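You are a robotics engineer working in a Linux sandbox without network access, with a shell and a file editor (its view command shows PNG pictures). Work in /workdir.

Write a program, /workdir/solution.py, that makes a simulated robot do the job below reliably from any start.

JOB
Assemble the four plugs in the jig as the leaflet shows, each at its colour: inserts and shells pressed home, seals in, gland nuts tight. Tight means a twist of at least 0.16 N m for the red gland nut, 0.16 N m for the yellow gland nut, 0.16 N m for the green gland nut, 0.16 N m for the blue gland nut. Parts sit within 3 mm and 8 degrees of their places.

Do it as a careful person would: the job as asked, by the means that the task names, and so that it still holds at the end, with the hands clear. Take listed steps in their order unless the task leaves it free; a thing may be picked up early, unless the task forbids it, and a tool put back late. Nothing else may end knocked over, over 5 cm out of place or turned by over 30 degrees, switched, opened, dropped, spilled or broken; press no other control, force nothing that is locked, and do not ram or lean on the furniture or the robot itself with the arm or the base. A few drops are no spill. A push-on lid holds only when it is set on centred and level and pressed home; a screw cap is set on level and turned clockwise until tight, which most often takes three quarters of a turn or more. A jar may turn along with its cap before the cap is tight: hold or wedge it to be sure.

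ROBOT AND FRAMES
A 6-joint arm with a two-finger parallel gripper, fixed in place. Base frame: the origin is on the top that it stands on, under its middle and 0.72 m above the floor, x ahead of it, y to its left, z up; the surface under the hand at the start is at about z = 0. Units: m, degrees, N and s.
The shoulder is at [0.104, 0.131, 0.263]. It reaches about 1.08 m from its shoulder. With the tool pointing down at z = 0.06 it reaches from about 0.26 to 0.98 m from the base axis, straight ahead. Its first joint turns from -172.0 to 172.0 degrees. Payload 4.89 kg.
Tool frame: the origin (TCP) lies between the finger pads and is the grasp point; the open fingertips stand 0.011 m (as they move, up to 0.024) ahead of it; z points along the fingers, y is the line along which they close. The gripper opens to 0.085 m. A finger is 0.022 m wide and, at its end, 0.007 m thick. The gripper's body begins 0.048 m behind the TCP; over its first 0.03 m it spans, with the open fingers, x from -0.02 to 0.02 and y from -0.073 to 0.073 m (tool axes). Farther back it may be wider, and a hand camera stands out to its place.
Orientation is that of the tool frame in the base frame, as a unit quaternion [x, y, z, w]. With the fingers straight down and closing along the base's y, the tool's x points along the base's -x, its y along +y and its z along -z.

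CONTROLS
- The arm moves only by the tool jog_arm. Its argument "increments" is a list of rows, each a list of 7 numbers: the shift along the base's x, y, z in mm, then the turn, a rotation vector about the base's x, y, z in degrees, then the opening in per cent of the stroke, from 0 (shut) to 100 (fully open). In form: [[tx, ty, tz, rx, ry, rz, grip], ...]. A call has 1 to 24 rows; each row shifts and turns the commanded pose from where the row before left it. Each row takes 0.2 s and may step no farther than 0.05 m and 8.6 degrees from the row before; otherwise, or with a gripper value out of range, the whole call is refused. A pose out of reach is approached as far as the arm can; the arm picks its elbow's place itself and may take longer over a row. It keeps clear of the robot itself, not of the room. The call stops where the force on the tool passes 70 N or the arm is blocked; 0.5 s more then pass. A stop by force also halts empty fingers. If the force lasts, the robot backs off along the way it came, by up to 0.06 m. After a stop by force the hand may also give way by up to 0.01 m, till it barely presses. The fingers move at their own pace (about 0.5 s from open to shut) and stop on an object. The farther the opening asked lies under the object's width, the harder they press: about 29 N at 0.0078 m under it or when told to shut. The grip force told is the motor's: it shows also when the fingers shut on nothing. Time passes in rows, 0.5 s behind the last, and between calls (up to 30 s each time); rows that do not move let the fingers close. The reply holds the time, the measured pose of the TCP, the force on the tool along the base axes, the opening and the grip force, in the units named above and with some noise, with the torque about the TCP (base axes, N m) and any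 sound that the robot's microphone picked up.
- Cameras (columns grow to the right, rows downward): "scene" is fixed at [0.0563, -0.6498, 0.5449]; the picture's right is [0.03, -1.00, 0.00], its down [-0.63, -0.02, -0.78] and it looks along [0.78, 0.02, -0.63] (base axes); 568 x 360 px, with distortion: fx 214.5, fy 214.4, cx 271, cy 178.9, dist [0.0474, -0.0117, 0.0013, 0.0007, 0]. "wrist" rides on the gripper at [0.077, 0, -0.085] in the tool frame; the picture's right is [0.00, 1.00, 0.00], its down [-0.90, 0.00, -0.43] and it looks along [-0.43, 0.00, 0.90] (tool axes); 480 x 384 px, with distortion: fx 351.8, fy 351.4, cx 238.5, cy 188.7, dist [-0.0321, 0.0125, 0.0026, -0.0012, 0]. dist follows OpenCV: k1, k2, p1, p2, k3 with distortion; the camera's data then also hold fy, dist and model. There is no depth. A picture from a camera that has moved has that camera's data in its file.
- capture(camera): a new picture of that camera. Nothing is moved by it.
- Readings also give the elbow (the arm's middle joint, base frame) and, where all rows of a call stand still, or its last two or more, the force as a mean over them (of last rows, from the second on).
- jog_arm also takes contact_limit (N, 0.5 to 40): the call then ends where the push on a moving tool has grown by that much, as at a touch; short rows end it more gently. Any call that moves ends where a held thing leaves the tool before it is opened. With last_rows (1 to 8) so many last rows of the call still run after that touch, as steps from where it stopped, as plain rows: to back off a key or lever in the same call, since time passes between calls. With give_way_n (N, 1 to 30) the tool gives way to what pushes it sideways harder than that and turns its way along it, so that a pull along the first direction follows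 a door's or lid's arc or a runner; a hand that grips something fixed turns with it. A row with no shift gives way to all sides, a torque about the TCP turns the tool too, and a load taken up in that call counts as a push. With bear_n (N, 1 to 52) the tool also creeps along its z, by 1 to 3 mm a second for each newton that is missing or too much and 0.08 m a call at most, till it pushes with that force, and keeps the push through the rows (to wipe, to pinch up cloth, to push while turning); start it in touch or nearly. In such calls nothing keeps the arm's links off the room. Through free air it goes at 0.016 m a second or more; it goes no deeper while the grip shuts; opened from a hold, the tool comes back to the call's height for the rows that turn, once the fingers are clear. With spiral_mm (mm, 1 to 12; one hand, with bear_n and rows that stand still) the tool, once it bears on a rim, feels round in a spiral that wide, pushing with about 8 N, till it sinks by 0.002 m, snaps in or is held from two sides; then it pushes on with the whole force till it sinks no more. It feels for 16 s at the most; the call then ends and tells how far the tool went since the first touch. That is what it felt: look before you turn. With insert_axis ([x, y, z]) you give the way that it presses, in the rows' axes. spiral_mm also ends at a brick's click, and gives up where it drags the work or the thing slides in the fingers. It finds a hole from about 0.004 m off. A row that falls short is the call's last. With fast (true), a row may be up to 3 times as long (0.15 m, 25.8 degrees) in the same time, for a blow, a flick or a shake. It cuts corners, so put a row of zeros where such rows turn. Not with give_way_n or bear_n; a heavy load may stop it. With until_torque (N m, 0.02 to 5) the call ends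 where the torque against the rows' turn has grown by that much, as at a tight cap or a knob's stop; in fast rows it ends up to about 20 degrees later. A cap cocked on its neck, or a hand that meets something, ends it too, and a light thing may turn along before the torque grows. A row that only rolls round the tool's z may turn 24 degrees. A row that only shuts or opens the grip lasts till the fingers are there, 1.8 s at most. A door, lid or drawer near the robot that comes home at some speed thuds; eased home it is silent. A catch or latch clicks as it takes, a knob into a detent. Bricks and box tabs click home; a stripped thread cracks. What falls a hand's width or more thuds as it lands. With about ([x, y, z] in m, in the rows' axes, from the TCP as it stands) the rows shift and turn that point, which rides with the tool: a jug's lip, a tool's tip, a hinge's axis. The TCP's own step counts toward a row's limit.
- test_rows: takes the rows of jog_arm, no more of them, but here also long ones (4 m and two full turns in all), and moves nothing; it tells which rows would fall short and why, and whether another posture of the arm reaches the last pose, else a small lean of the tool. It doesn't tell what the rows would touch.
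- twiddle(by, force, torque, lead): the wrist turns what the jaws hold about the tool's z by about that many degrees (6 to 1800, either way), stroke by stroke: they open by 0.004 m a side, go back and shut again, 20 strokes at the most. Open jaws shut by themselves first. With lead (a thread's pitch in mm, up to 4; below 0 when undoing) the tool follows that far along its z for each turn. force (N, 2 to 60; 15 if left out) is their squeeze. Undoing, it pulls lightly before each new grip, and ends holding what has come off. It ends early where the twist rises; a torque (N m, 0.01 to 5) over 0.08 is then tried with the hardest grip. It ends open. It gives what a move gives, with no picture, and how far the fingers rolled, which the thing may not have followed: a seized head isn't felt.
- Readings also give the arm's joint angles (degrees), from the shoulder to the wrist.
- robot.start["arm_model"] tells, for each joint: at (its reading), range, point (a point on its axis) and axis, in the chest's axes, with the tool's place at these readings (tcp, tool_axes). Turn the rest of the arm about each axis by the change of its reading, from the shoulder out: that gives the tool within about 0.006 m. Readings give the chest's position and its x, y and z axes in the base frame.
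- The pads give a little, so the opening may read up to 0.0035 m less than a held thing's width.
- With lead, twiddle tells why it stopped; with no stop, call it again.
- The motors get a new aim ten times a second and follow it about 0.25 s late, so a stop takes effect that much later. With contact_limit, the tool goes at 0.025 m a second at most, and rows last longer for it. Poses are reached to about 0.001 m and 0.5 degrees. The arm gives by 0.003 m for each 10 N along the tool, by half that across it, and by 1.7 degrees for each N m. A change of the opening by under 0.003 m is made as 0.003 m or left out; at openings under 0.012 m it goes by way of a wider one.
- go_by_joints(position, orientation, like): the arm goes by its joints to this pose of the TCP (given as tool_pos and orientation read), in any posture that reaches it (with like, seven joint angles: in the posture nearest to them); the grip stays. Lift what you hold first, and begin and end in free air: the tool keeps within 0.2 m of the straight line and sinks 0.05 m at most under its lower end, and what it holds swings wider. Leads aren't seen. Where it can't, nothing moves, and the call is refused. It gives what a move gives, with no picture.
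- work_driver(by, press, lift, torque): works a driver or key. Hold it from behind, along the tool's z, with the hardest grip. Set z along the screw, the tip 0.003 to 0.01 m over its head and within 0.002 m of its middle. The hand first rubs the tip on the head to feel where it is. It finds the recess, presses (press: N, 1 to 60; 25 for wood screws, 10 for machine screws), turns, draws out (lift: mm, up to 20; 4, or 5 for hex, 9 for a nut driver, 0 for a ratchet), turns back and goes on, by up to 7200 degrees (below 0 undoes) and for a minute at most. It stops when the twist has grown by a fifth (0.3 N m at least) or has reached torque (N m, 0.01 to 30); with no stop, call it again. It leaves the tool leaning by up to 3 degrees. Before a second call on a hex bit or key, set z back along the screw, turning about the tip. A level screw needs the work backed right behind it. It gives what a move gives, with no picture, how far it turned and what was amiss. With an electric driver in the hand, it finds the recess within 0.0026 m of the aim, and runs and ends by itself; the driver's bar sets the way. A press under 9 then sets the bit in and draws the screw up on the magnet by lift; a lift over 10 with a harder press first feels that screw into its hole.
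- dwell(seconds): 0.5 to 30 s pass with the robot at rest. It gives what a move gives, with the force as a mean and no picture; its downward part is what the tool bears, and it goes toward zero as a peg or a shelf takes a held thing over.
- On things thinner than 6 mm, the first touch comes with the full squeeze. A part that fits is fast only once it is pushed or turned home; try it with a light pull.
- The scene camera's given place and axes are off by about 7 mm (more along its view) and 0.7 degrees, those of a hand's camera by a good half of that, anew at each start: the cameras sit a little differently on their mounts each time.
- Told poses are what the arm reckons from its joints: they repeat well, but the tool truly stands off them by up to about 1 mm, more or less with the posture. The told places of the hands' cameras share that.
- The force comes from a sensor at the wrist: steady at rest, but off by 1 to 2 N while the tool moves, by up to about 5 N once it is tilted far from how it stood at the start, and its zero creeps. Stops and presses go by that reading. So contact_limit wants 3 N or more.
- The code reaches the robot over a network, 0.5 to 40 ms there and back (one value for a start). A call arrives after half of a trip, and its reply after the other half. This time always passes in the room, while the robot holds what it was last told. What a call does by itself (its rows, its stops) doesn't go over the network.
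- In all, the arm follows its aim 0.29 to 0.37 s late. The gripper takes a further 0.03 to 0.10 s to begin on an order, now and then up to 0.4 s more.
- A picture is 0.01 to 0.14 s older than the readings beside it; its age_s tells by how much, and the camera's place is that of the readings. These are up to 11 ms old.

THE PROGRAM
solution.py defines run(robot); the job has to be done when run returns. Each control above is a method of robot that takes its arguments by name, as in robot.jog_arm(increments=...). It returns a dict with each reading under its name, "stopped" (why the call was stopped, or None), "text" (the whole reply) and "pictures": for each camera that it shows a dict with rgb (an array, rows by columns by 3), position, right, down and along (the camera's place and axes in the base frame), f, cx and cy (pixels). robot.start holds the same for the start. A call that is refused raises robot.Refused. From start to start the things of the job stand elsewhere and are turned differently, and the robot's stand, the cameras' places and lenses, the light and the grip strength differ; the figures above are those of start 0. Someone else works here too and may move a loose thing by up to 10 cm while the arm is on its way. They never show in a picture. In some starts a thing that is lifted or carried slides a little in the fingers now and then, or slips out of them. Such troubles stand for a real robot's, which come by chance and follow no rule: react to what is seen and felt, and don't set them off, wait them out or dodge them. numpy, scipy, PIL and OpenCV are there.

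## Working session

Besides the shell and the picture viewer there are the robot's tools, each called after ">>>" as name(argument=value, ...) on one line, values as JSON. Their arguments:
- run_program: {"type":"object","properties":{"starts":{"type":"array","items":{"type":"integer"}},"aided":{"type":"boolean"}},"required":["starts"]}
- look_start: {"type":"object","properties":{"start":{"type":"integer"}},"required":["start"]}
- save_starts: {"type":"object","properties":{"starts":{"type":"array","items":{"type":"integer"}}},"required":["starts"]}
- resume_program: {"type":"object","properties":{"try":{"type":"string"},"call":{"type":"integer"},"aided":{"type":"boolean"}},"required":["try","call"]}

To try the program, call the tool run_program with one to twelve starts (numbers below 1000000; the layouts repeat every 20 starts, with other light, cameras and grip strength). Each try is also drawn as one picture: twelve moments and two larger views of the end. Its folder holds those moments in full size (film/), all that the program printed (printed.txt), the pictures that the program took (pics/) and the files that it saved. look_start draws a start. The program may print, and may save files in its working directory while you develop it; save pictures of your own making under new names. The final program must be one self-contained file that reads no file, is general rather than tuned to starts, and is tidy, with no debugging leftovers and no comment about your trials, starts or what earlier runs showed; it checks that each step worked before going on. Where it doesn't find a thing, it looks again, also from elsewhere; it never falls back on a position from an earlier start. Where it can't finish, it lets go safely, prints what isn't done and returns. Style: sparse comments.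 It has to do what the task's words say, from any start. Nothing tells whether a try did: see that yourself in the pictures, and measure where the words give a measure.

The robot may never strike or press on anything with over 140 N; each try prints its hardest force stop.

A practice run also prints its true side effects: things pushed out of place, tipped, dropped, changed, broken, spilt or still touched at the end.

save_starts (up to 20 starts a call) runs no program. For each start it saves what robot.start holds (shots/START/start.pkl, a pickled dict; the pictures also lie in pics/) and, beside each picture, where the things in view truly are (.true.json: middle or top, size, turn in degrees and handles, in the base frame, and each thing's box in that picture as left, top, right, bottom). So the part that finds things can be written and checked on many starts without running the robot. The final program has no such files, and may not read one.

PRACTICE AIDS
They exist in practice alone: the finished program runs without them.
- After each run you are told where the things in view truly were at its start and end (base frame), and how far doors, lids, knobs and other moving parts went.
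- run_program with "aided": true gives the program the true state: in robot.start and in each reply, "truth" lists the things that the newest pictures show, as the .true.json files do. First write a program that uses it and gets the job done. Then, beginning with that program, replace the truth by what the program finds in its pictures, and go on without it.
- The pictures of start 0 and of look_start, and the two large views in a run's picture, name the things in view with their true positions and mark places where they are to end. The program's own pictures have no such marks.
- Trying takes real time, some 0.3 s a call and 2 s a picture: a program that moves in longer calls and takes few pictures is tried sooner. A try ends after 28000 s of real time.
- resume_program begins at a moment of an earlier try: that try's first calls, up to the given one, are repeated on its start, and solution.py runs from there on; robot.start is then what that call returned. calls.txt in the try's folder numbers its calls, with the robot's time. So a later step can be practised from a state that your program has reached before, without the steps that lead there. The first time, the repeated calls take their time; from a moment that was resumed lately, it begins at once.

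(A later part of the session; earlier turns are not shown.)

View /workdir/tmp/m.png

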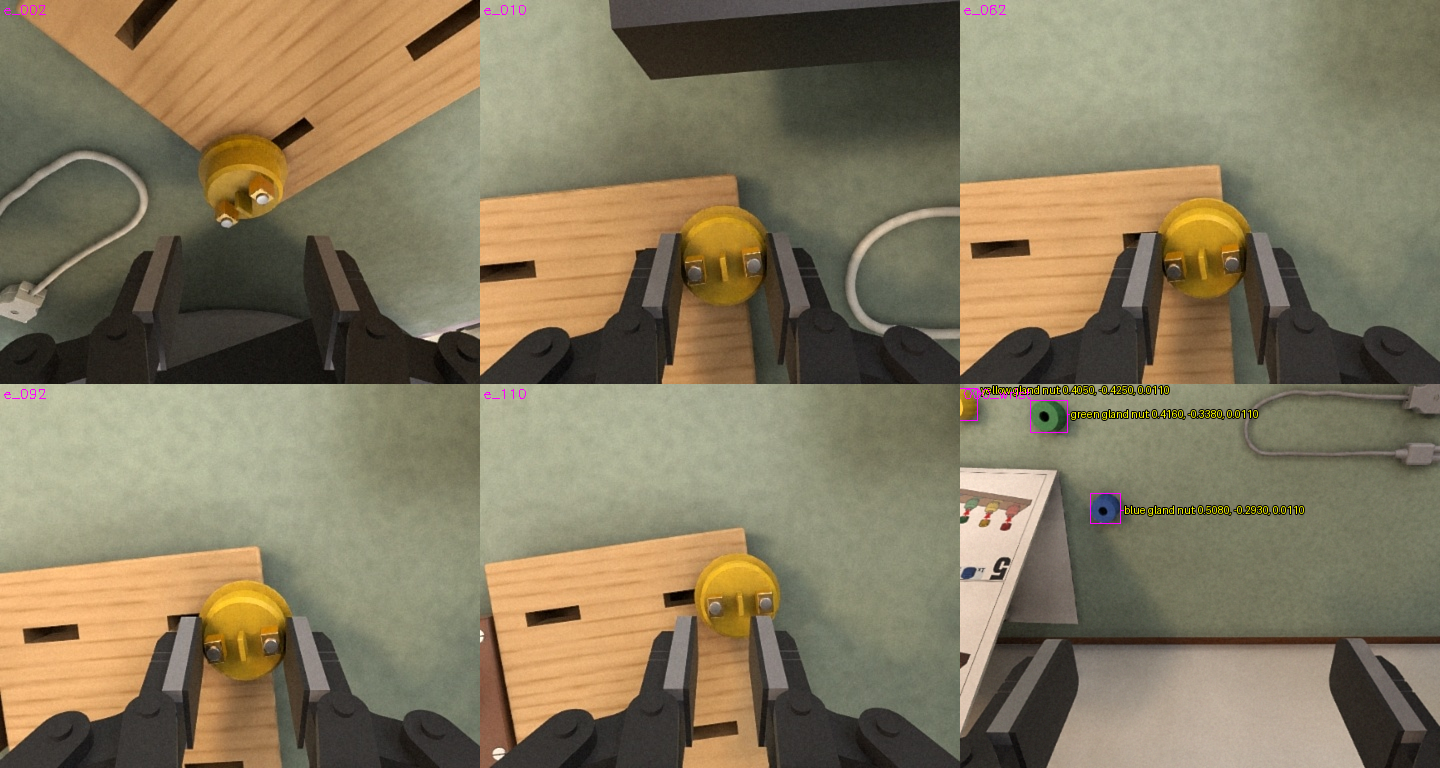

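View /workdir/runs/058_start12/pics/000_scene.png

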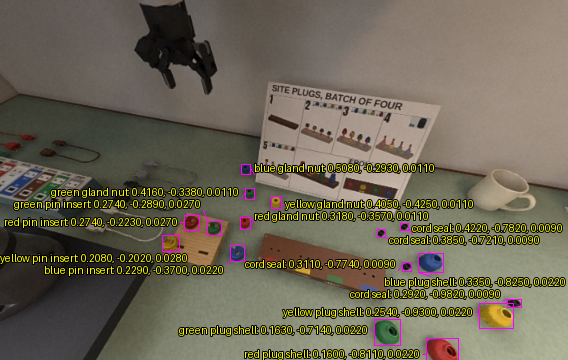

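```bash
cd /workdir && cut -c1-170 runs/048_start12/printed.txt; for r in 049_start12 049_start32 050_start12 051_start12; do echo "== $r"; tail -5 runs/$r/printed.txt | cut -c1-200; grep -c . runs/$r/log.txt; grep -E "^(PRINT|TRUTH|>> (plan|twist|free))" runs/$r/log.txt | cut -c1-150 | head -24; done; head -5 runs/052_start12/calls.txt; sed -n 1,30p runs/052_start12/log.txt | cut -c1-200
```

```text
start [ 208. -202.   28.] 94.0 0 block -89.0 rel 3.0 F [-0.4 -0.6  0.7] tw -0.06 gap 46.7
gripped [ 208. -202.   28.] 94.0 0 block -89.0 rel 3.0 F [ 0.2 -0.6 -0.3] tw -0.00 gap 30.8
pressed [ 208. -202.   28.] 94.0 0 block -89.0 rel 3.0 F [-0.7  3.2 17.8] tw -0.06 gap 30.8
psi 3 [ 208. -202.   28.] 95.0 0 block -89.0 rel 4.0 F [ 0.4  3.4 17.8] tw -0.13 gap 30.8
psi 6 [ 208. -202.   27.] 95.0 0 block -89.0 rel 4.0 F [ 1.4  0.4 16.2] tw -0.16 gap 30.8
psi 9 [ 208. -202.   27.] 96.0 1 block -89.0 rel 5.0 F [ 0.8  1.  16.6] tw -0.20 gap 30.5
psi 12 [ 208. -202.   27.] 97.0 1 block -89.0 rel 6.0 F [ 0.1  1.1 13.1] tw -0.29 gap 30.5
psi 9 [ 208. -202.   27.] 95.0 0 block -89.0 rel 4.0 F [ 2.2  1.7 14. ] tw 0.10 gap 30.5
psi 6 [ 208. -202.   27.] 92.0 1 block -89.0 rel 1.0 F [ 0.2  0.6 12.9] tw 0.16 gap 30.5
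psi 3 [ 208. -202.   27.] 89.0 1 block -89.0 rel -2.0 F [ 0.1  0.  13. ] tw 0.14 gap 30.5
psi 0 [ 208. -202.   27.] 86.0 1 block -89.0 rel -5.0 F [-0.2  0.3 13.1] tw 0.30 gap 30.5
psi -3 [ 208. -202.   27.] 84.0 0 block -90.0 rel -6.0 F [-0.7 -0.6 13.2] tw 0.26 gap 30.5
psi -6 [ 208. -202.   27.] 82.0 0 block -91.0 rel -7.0 F [ 0.7 -1.8 12.2] tw 0.34 gap 30.5
psi -9 [ 208. -202.   27.] 80.0 0 block -93.0 rel -7.0 F [-0.4  0.3 12.8] tw 0.35 gap 30.5
psi -12 [ 207. -202.   27.] 77.0 0 block -95.0 rel -8.0 F [ 0.5 -1.9  9.5] tw 0.31 gap 30.5
psi -15 [ 207. -202.   27.] 74.0 0 block -98.0 rel -8.0 F [ 0.6 -1.1 10.2] tw 0.33 gap 30.5
psi -9 [ 207. -202.   27.] 79.0 0 block -98.0 rel -3.0 F [ 0.2 -0.6 10.6] tw -0.16 gap 30.5
psi -3 [ 207. -201.   27.] 84.0 0 block -97.0 rel 1.0 F [-1.5 -1.5 10.1] tw -0.21 gap 30.5
psi 3 [ 207. -201.   27.] 89.0 0 block -94.0 rel 3.0 F [ 1.   0.6 10.2] tw -0.26 gap 30.5
end [ 207. -200.   27.] 87.0 0 block -95.0 rel 2.0 F [ 0.5 -0.2 -0.5] tw -0.01 gap 46.4
== 049_start12
Trouble: the yellow insert does not go in.
red plug: assembled
yellow plug: not done: insert
green plug: assembled
blue plug: assembled
1252
>> free <208.1 -202.9 58.0 tilt 160.5 x@-42> call 97
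>> plan <208.1 -202.9 58.0 tilt 160.5 x@-42> call 97
PRINT Trouble: the yellow insert is wedged in the block, which has no free way to the jig.
>> free <208.1 -203.0 58.0 tilt 160.1 x@-42> call 109
>> plan <208.1 -203.0 58.0 tilt 160.1 x@-42> call 109
PRINT Trouble: the yellow insert is wedged in the block, which has no free way to the jig.
>> free <208.7 -203.4 58.9 tilt 160.2 x@-42> call 205
>> plan <208.7 -203.4 58.9 tilt 160.2 x@-42> call 205
PRINT Trouble: the block did not come up against the jig.
>> free <63.4 -397.5 57.4 tilt 170.5 x@-27> call 267
>> plan <63.4 -397.5 57.4 tilt 170.5 x@-27> call 267
>> twist_out . . call 272
PRINT Trouble: the yellow insert does not go into its slot.
PRINT Trouble: the arm was stopped on its way: stopped in row 7: the force on the tool passed its limit at 82 N (the readings are from after the stop)
PRINT Trouble: the yellow insert does not go in.
PRINT Trouble: the yellow insert does not go in.
PRINT Trouble: the yellow insert does not go in.
PRINT red plug: assembled
PRINT yellow plug: not done: insert
PRINT green plug: assembled
PRINT blue plug: assembled
== 049_start32
Trouble: the fingers met something on the way to the yellow insert.
red plug: assembled
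yellow plug: not done: insert
green plug: assembled
blue plug: assembled
680
>> free <208.1 -202.6 57.5 tilt 160.4 x@-41> call 104
>> plan <208.1 -202.6 57.5 tilt 160.4 x@-41> call 104
PRINT Trouble: the yellow insert is wedged in the block, which has no free way to the jig.
>> free <208.1 -202.6 57.1 tilt 160.4 x@-41> call 116
>> plan <208.1 -202.6 57.1 tilt 160.4 x@-41> call 116
PRINT Trouble: the yellow insert is wedged in the block, which has no free way to the jig.
>> free <208.1 -202.7 57.2 tilt 160.2 x@-42> call 209
>> plan <208.1 -202.7 57.2 tilt 160.2 x@-42> call 209
PRINT Trouble: the block did not come up against the jig.
>> free <56.0 -409.7 56.6 tilt 170.3 x@-9> call 265
>> plan <56.0 -409.7 56.6 tilt 170.3 x@-9> call 265
PRINT Trouble: the block did not come up against the jig.
>> free <103.0 -604.8 53.4 tilt 179.4 x@-140> call 309
>> plan <103.0 -604.8 53.4 tilt 179.4 x@-140> call 309
>> twist_out . . call 314
PRINT Trouble: the yellow insert does not go into its slot.
>> free <99.4 -500.3 55.5 tilt 171.3 x@83> call 438
>> plan <99.4 -500.3 55.5 tilt 171.3 x@83> call 438
PRINT Trouble: operands could not be broadcast together with shapes (0,) (3,) .
PRINT Trouble: the arm was stopped on its way: stopped in row 10: the held thing left the tool; the commanded pose is now the measured one.
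PRINT Trouble: the fingers met something on the way to the yellow insert.
PRINT red plug: assembled
PRINT yellow plug: not done: insert
PRINT green plug: assembled
== 050_start12
100
TRUTH 2 start [ 208. -202.   28.] 93.0 0 block None F [-0.3 -0.3  1.4] tw -0.04 gap 43.5
TRUTH 8 gripped [ 208. -201.   28.] 93.0 1 block None F [-0.1 -0.5 -0.5] tw -0.03 gap 30.8
TRUTH 10 lifted [ 208. -201.   29.] 93.0 1 block None F [ 1.   0.6 -3. ] tw 0.03 gap 30.8
TRUTH 14 near [ 157. -252.   30.] 111.0 1 block None F [ 0.5  0.4 -2.8] tw 0.02 gap 30.8
TRUTH 16 touch [ 182. -252.   30.] 111.0 1 block None F [-0.5 -0.1 -1. ] tw -0.00 gap 30.8
TRUTH 18 adv 0.8 [ 183. -252.   30.] 111.0 1 block None F [-0.7 -0.1 -0.5] tw -0.02 gap 30.8
TRUTH 20 adv 1.6 [ 184. -252.   30.] 111.0 1 block None F [-0.4 -0.1 -0.8] tw -0.00 gap 30.8
TRUTH 22 adv 2.4 [ 185. -253.   30.] 111.0 1 block None F [-0.8 -0.3  0.1] tw -0.02 gap 30.8
TRUTH 24 adv 3.2 [ 186. -253.   30.] 111.0 1 block None F [-0.9 -0.5 -0.7] tw -0.02 gap 30.8
TRUTH 26 adv 4.0 [ 186. -252.   30.] 111.0 1 block None F [-1.1 -0.3  0. ] tw -0.02 gap 30.8
TRUTH 28 adv 4.7 [ 186. -252.   30.] 111.0 1 block None F [-0.9 -0.4 -0.3] tw -0.02 gap 30.8
TRUTH 30 psi 3 [ 186. -252.   31.] 114.0 1 block None F [-0.2 -0.5 -1.5] tw -0.04 gap 30.8
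TRUTH 32 psi 6 [ 186. -253.   31.] 117.0 1 block None F [-0.5 -0.3 -0.6] tw -0.02 gap 30.8
TRUTH 34 psi 3 [ 186. -253.   31.] 114.0 1 block None F [-0.5  0.1 -0.4] tw 0.04 gap 30.8
TRUTH 36 psi 0 [ 186. -252.   31.] 111.0 1 block None F [ 0.  -0.2 -0.7] tw -0.01 gap 30.8
TRUTH 38 psi -3 [ 188. -252.   31.] 108.0 1 block None F [-0.2  0.  -0.2] tw 0.02 gap 30.5
TRUTH 40 psi -6 [ 187. -252.   31.] 105.0 1 block None F [ 0.1 -0.3 -0.8] tw -0.02 gap 30.5
TRUTH 42 psi -9 [ 188. -252.   31.] 102.0 1 block None F [-0.4 -0.1 -0.4] tw -0.01 gap 30.5
TRUTH 44 psi -6 [ 188. -252.   31.] 105.0 1 block None F [-0.6 -0.4  0.3] tw -0.06 gap 30.5
TRUTH 46 psi -3 [ 188. -252.   31.] 108.0 1 block None F [-0.1 -0.4  0.2] tw -0.06 gap 30.5
TRUTH 48 psi 0 [ 187. -253.   31.] 111.0 1 block None F [-0.4 -0.9 -0.7] tw -0.08 gap 30.5
TRUTH 50 psi 3 [ 186. -253.   31.] 114.0 2 block None F [-0.4  0.  -0.6] tw -0.01 gap 30.5
TRUTH 52 psi 6 [ 186. -253.   31.] 117.0 2 block None F [-0.2 -0.2 -0.6] tw -0.01 gap 30.5
TRUTH 54 rise 2 adv 5.5 [ 187. -253.   32.] 115.0 2 block None F [-0.2 -0.2 -1.2] tw -0.02 gap 30.5
== 051_start12
145
TRUTH 2 start [ 208. -202.   28.] 93.0 0 block None F [-0.3 -0.3  1.4] tw -0.04 gap 43.5
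TRUTH 8 gripped [ 208. -202.   28.] 93.0 0 block None F [ 0.2 -0.1  1.3] tw -0.02 gap 30.8
TRUTH 10 lifted [ 208. -202.   29.] 93.0 0 block None F [ 0.2  0.3 -2.7] tw 0.02 gap 30.8
TRUTH 13 near [ 239. -294.   29.] 92.0 1 block None F [-0.5  0.1 -1.8] tw -0.04 gap 30.8
TRUTH 15 touch [ 238. -306.   28.] 92.0 1 block None F [ 0.8  1.6 -1.8] tw 0.05 gap 30.8
TRUTH 17 adv 0.7 [ 239. -306.   29.] 92.0 1 block None F [ 1.1  3.4 -1.7] tw 0.05 gap 30.8
TRUTH 19 adv 1.1 [ 239. -306.   29.] 92.0 1 block None F [ 0.9  3.  -1.7] tw 0.02 gap 30.8
TRUTH 21 adv 1.6 [ 239. -306.   29.] 92.0 1 block None F [ 0.8  5.9 -1.5] tw 0.02 gap 30.8
TRUTH 23 adv 1.8 [ 239. -306.   29.] 92.0 1 block None F [ 1.2  5.7 -1.5] tw 0.03 gap 30.8
TRUTH 25 adv 1.9 [ 239. -306.   29.] 92.0 1 block None F [ 1.   5.7 -1.3] tw 0.03 gap 30.8
TRUTH 27 adv 2.1 [ 239. -306.   29.] 92.0 1 block None F [ 1.   5.8 -1.5] tw 0.04 gap 30.8
TRUTH 29 psi 3 [ 238. -306.   29.] 95.0 1 block None F [-0.1  6.7 -2.1] tw -0.17 gap 30.8
TRUTH 31 psi 6 [ 237. -305.   29.] 97.0 1 block None F [-1.2  7.3 -1.4] tw -0.24 gap 30.8
TRUTH 33 psi 3 [ 239. -306.   30.] 95.0 1 block None F [ 2.2  7.4 -2.4] tw 0.10 gap 30.8
TRUTH 35 psi 0 [ 239. -306.   30.] 93.0 1 block None F [ 2.1  5.5 -2. ] tw 0.14 gap 30.8
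TRUTH 37 psi -3 [ 239. -306.   30.] 90.0 1 block None F [-0.4  5.9 -2.4] tw 0.18 gap 30.5
TRUTH 39 psi -6 [ 238. -306.   30.] 87.0 1 block None F [-0.4  6.3 -2. ] tw 0.24 gap 30.5
TRUTH 41 psi -9 [ 239. -306.   30.] 85.0 1 block None F [ 0.1  6.7 -1.2] tw 0.31 gap 30.5
TRUTH 43 psi -6 [ 239. -306.   30.] 88.0 1 block None F [-0.3  5.8 -1.1] tw -0.10 gap 30.5
TRUTH 45 psi -3 [ 239. -306.   30.] 91.0 1 block None F [ 0.3  6.1 -1.2] tw -0.09 gap 30.5
TRUTH 47 psi 0 [ 238. -306.   30.] 93.0 1 block None F [-0.1  6.1 -1.4] tw -0.18 gap 30.5
TRUTH 49 psi 3 [ 238. -306.   30.] 96.0 1 block None F [-1.4  7.5 -0.6] tw -0.24 gap 30.5
TRUTH 51 psi 6 [ 237. -306.   30.] 97.0 1 block None F [-1.6  7.4 -1.3] tw -0.30 gap 30.5
TRUTH 53 rise 2 adv 2.0 [ 238. -306.   31.] 96.0 1 block None F [-1.5  5.7 -1.8] tw -0.30 gap 30.5
1 1.3 s jog_arm
2 2.6 s jog_arm
3 2.6 s capture
4 4.9 s jog_arm
5 5.0 s capture
1 capture 
2 capture 
TRUTH 2 start [ 208. -202.   28.] 93.0 0 block None F [-0.3 -0.3  1.4] tw -0.04 gap 43.5
3 t=264 jog 24  [ 215.5 -203.2   85.7] F [-0.7, -0.1, 0.7] T [0.0, -0.15, -0.04] gap 43.5 0.0 j6 -42.5 
4 t=265 jog 2  [ 216.4 -202.9   85.6] F [-0.8, -0.6, 0.8] T [0.07, -0.18, -0.07] gap 43.5 0.0 j6 -58.5 
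5 t=266 go_ 0  [ 215.4 -202.4   85.7] F [-0.7, -0.6, 0.9] T [0.06, -0.17, -0.06] gap 43.5 0.0 j6 -58.5 
6 t=268 jog 4 {'contact_limit': 5} [ 215.5 -202.4   55.5] F [-0.9, -0.6, 1.2] T [0.06, -0.21, -0.05] gap 43.5 0.0 j6 -58.5 
7 t=269 jog 2  [ 215.7 -202.3   55.7] F [-1.0, -1.1, 0.7] T [0.09, -0.24, -0.08] gap 30.8 30.0 j6 -58.0 
8 capture 
TRUTH 8 gripped [ 208. -201.   28.] 93.0 1 block None F [-0.1 -0.5 -0.5] tw -0.03 gap 30.8
9 t=270 jog 1  [ 215.5 -202.2   57. ] F [-0.4, -0.1, -1.5] T [0.11, -0.08, -0.04] gap 30.8 30.3 j6 -58.0 
10 capture 
TRUTH 10 lifted [ 208. -201.   29.] 93.0 1 block None F [ 0.5  0.5 -2.7] tw 0.01 gap 30.8
12 t=275 jog 13 {'contact_limit': 15} [ 246.5 -295.4   57.2] F [-0.6, -0.6, -1.6] T [0.18, -0.08, -0.07] gap 30.8 30.7 j6 -59.1 
13 capture 
TRUTH 13 near [ 239. -294.   29.] 92.0 1 block None F [ 0.3  0.  -2.8] tw -0.02 gap 30.8
14 t=278 jog 13 {'contact_limit': 8} [ 246.2 -307.    57.1] F [-0.3, 0.8, -0.3] T [-0.01, -0.15, -0.08] gap 30.8 29.9 j6 -60.0 stopped in row 10: the force on the tool changed by as much as was asked;
15 capture 
TRUTH 15 touch [ 239. -306.   29.] 92.0 2 block None F [ 0.3  1.4 -1.5] tw 0.00 gap 30.8
16 t=283 jog 24  [ 245.8 -305.7   59. ] F [-2.8, 5.1, -0.1] T [0.21, -0.09, -0.4] gap 30.5 29.9 j6 -64.1 
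17 capture 
TRUTH 17 rise 2.0 adv 0.7 [ 239. -305.   31.] 99.0 1 block None F [-2.2  5.7 -1.3] tw -0.29 gap 30.5
18 t=289 jog 24  [ 245.7 -305.9   59.5] F [-1.8, 4.0, -0.2] T [0.23, 0.01, -0.37] gap 30.5 29.7 j6 -64.3 
19 t=294 jog 24  [ 245.3 -305.9   59.4] F [-2.0, 5.5, -0.5] T [0.28, -0.09, -0.41] gap 30.5 29.5 j6 -64.4 
20 t=300 jog 24  [ 245.  -306.6   59.9] F [-3.3, 5.6, 0.3] T [0.18, -0.17, -0.46] gap 30.5 29.5 j6 -64.1 
21 t=305 jog 24  [ 244.9 -306.4   60.3] F [-2.8, 5.9, -0.4] T [0.18, -0.12, -0.41] gap 30.5 29.8 j6 -64.2 
22 capture 
TRUTH 22 rise 3.4 adv 1.4 [ 237. -306.   32.] 97.0 3 block None F [-2.2  6.5 -1.6] tw -0.29 gap 30.5
23 t=311 jog 24  [ 245.8 -306.6   60.6] F [-2.2, 5.6, -0.7] T [0.26, -0.11, -0.41] gap 30.5 30.2 j6 -63.9 
24 t=316 jog 24  [ 245.8 -306.5   61. ] F [-2.5, 6.2, 0.4] T [0.24, -0.1, -0.42] gap 30.5 30.0 j6 -64.1 
```

```bash
cd /workdir && ls runs/052_start12/film runs/052_start12/pics | head -30; grep -v TRUTH runs/052_start12/log.txt | tail -22 | cut -c1-170; grep -n "" runs/052_start12/calls.txt | head -3
```

```text
runs/052_start12/film:
00_258s.png
01_294s.png
02_311s.png
03_349s.png
04_371s.png
05_415s.png
06_437s.png
07_492s.png
08_520s.png
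09_580s.png
10_613s.png
11_671s.png

runs/052_start12/pics:
235_wrist.json
235_wrist.png
236_wrist.json
236_wrist.png
242_wrist.json
242_wrist.png
244_wrist.json
244_wrist.png
248_wrist.json
248_wrist.png
250_wrist.json
250_wrist.png
252_wrist.json
252_wrist.png
258_wrist.json
89 t=602 jog 24  [ 245.4 -307.8   76.5] F [-1.7, 6.2, 0.5] T [0.35, -0.05, -0.42] gap 30.5 30.0 j6 -64.2 
90 t=608 jog 24  [ 245.5 -308.    76.5] F [-2.1, 7.6, 1.0] T [0.35, -0.07, -0.42] gap 30.5 30.1 j6 -64.0 
91 t=614 jog 24  [ 245.7 -307.8   76.3] F [-2.0, 7.8, 0.9] T [0.3, -0.07, -0.39] gap 30.5 29.9 j6 -64.2 
92 capture 
93 t=619 jog 24  [ 245.7 -307.5   76.3] F [-2.2, 6.4, 0.4] T [0.3, -0.15, -0.37] gap 30.5 29.7 j6 -64.4 
94 t=625 jog 24  [ 245.3 -308.2   76.4] F [-2.8, 5.7, 0.5] T [0.26, 0.01, -0.46] gap 30.5 29.9 j6 -64.0 
95 t=630 jog 24  [ 245.8 -308.1   76.4] F [-2.9, 5.9, 1.1] T [0.26, -0.1, -0.4] gap 30.0 28.0 j6 -63.9 
96 t=636 jog 24  [ 246.2 -307.9   76.7] F [-1.2, 6.5, 0.8] T [0.17, -0.17, -0.19] gap 25.1 17.4 j6 -64.6 
97 capture 
98 t=641 jog 24  [ 246.3 -308.    76.6] F [-0.5, 6.5, 0.7] T [0.16, -0.09, -0.2] gap 24.8 16.8 j6 -64.6 
99 t=643 jog 24  [ 246.5 -310.    77.2] F [0.4, -0.6, 2.2] T [0.11, -0.17, -0.1] gap 18.9 0.1 j6 -61.3 stopped in row 5: the held thing left the tool; the commanded pose 
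100 t=648 jog 24  [ 246.3 -309.1   79.5] F [-0.8, -0.3, 1.0] T [0.02, -0.2, -0.04] gap 18.9 0.1 j6 -64.7 
101 t=654 jog 24  [ 246.4 -309.9   80.1] F [-0.8, -0.3, 1.2] T [0.02, -0.2, -0.03] gap 18.9 0.1 j6 -65.0 
102 capture 
103 t=659 jog 24  [ 246.1 -310.4   79.6] F [-0.7, -0.4, 1.2] T [0.05, -0.2, -0.06] gap 18.9 0.2 j6 -64.8 
104 capture 
105 t=665 jog 24  [ 246.5 -311.9   79.8] F [-0.9, -0.2, 1.0] T [0.03, -0.2, -0.04] gap 18.9 0.1 j6 -64.9 
106 capture 
107 t=670 jog 24  [ 246.2 -312.3   79.6] F [-0.7, -0.3, 1.3] T [0.02, -0.2, -0.03] gap 18.9 0.0 j6 -65.3 
108 capture 
109 t=671 jog 2  [ 246.7 -314.4   84.7] F [-0.8, -0.2, 1.1] T [0.0, -0.19, -0.04] gap 18.9 0.0 j6 -58.7 
110 capture 
1:1 1.3 s jog_arm
2:2 2.6 s jog_arm
3:3 2.6 s capture
```

View /workdir/runs/052_start12/film.png

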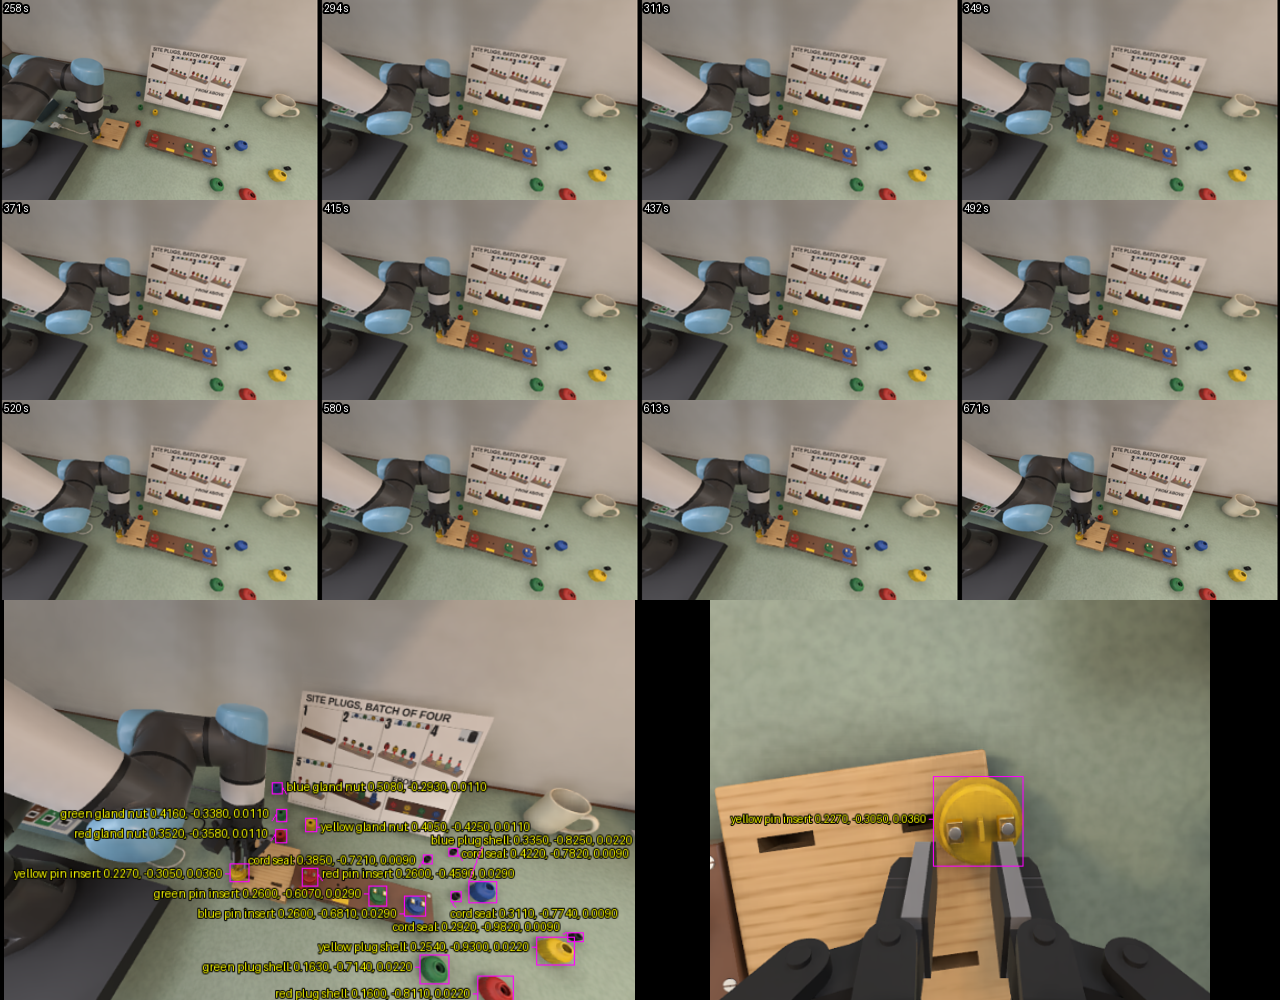

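```bash
cd /workdir && cmp solution.py tmp/final_v4.py && wc -l solution.py && ls runs | tail -15
```

```text
1947 solution.py
056_start216
056_start217
057_start230
057_start231
057_start232
057_start233
057_start234
057_start235
057_start236
057_start237
057_start238
057_start239
057_start240
057_start241
058_start12
```

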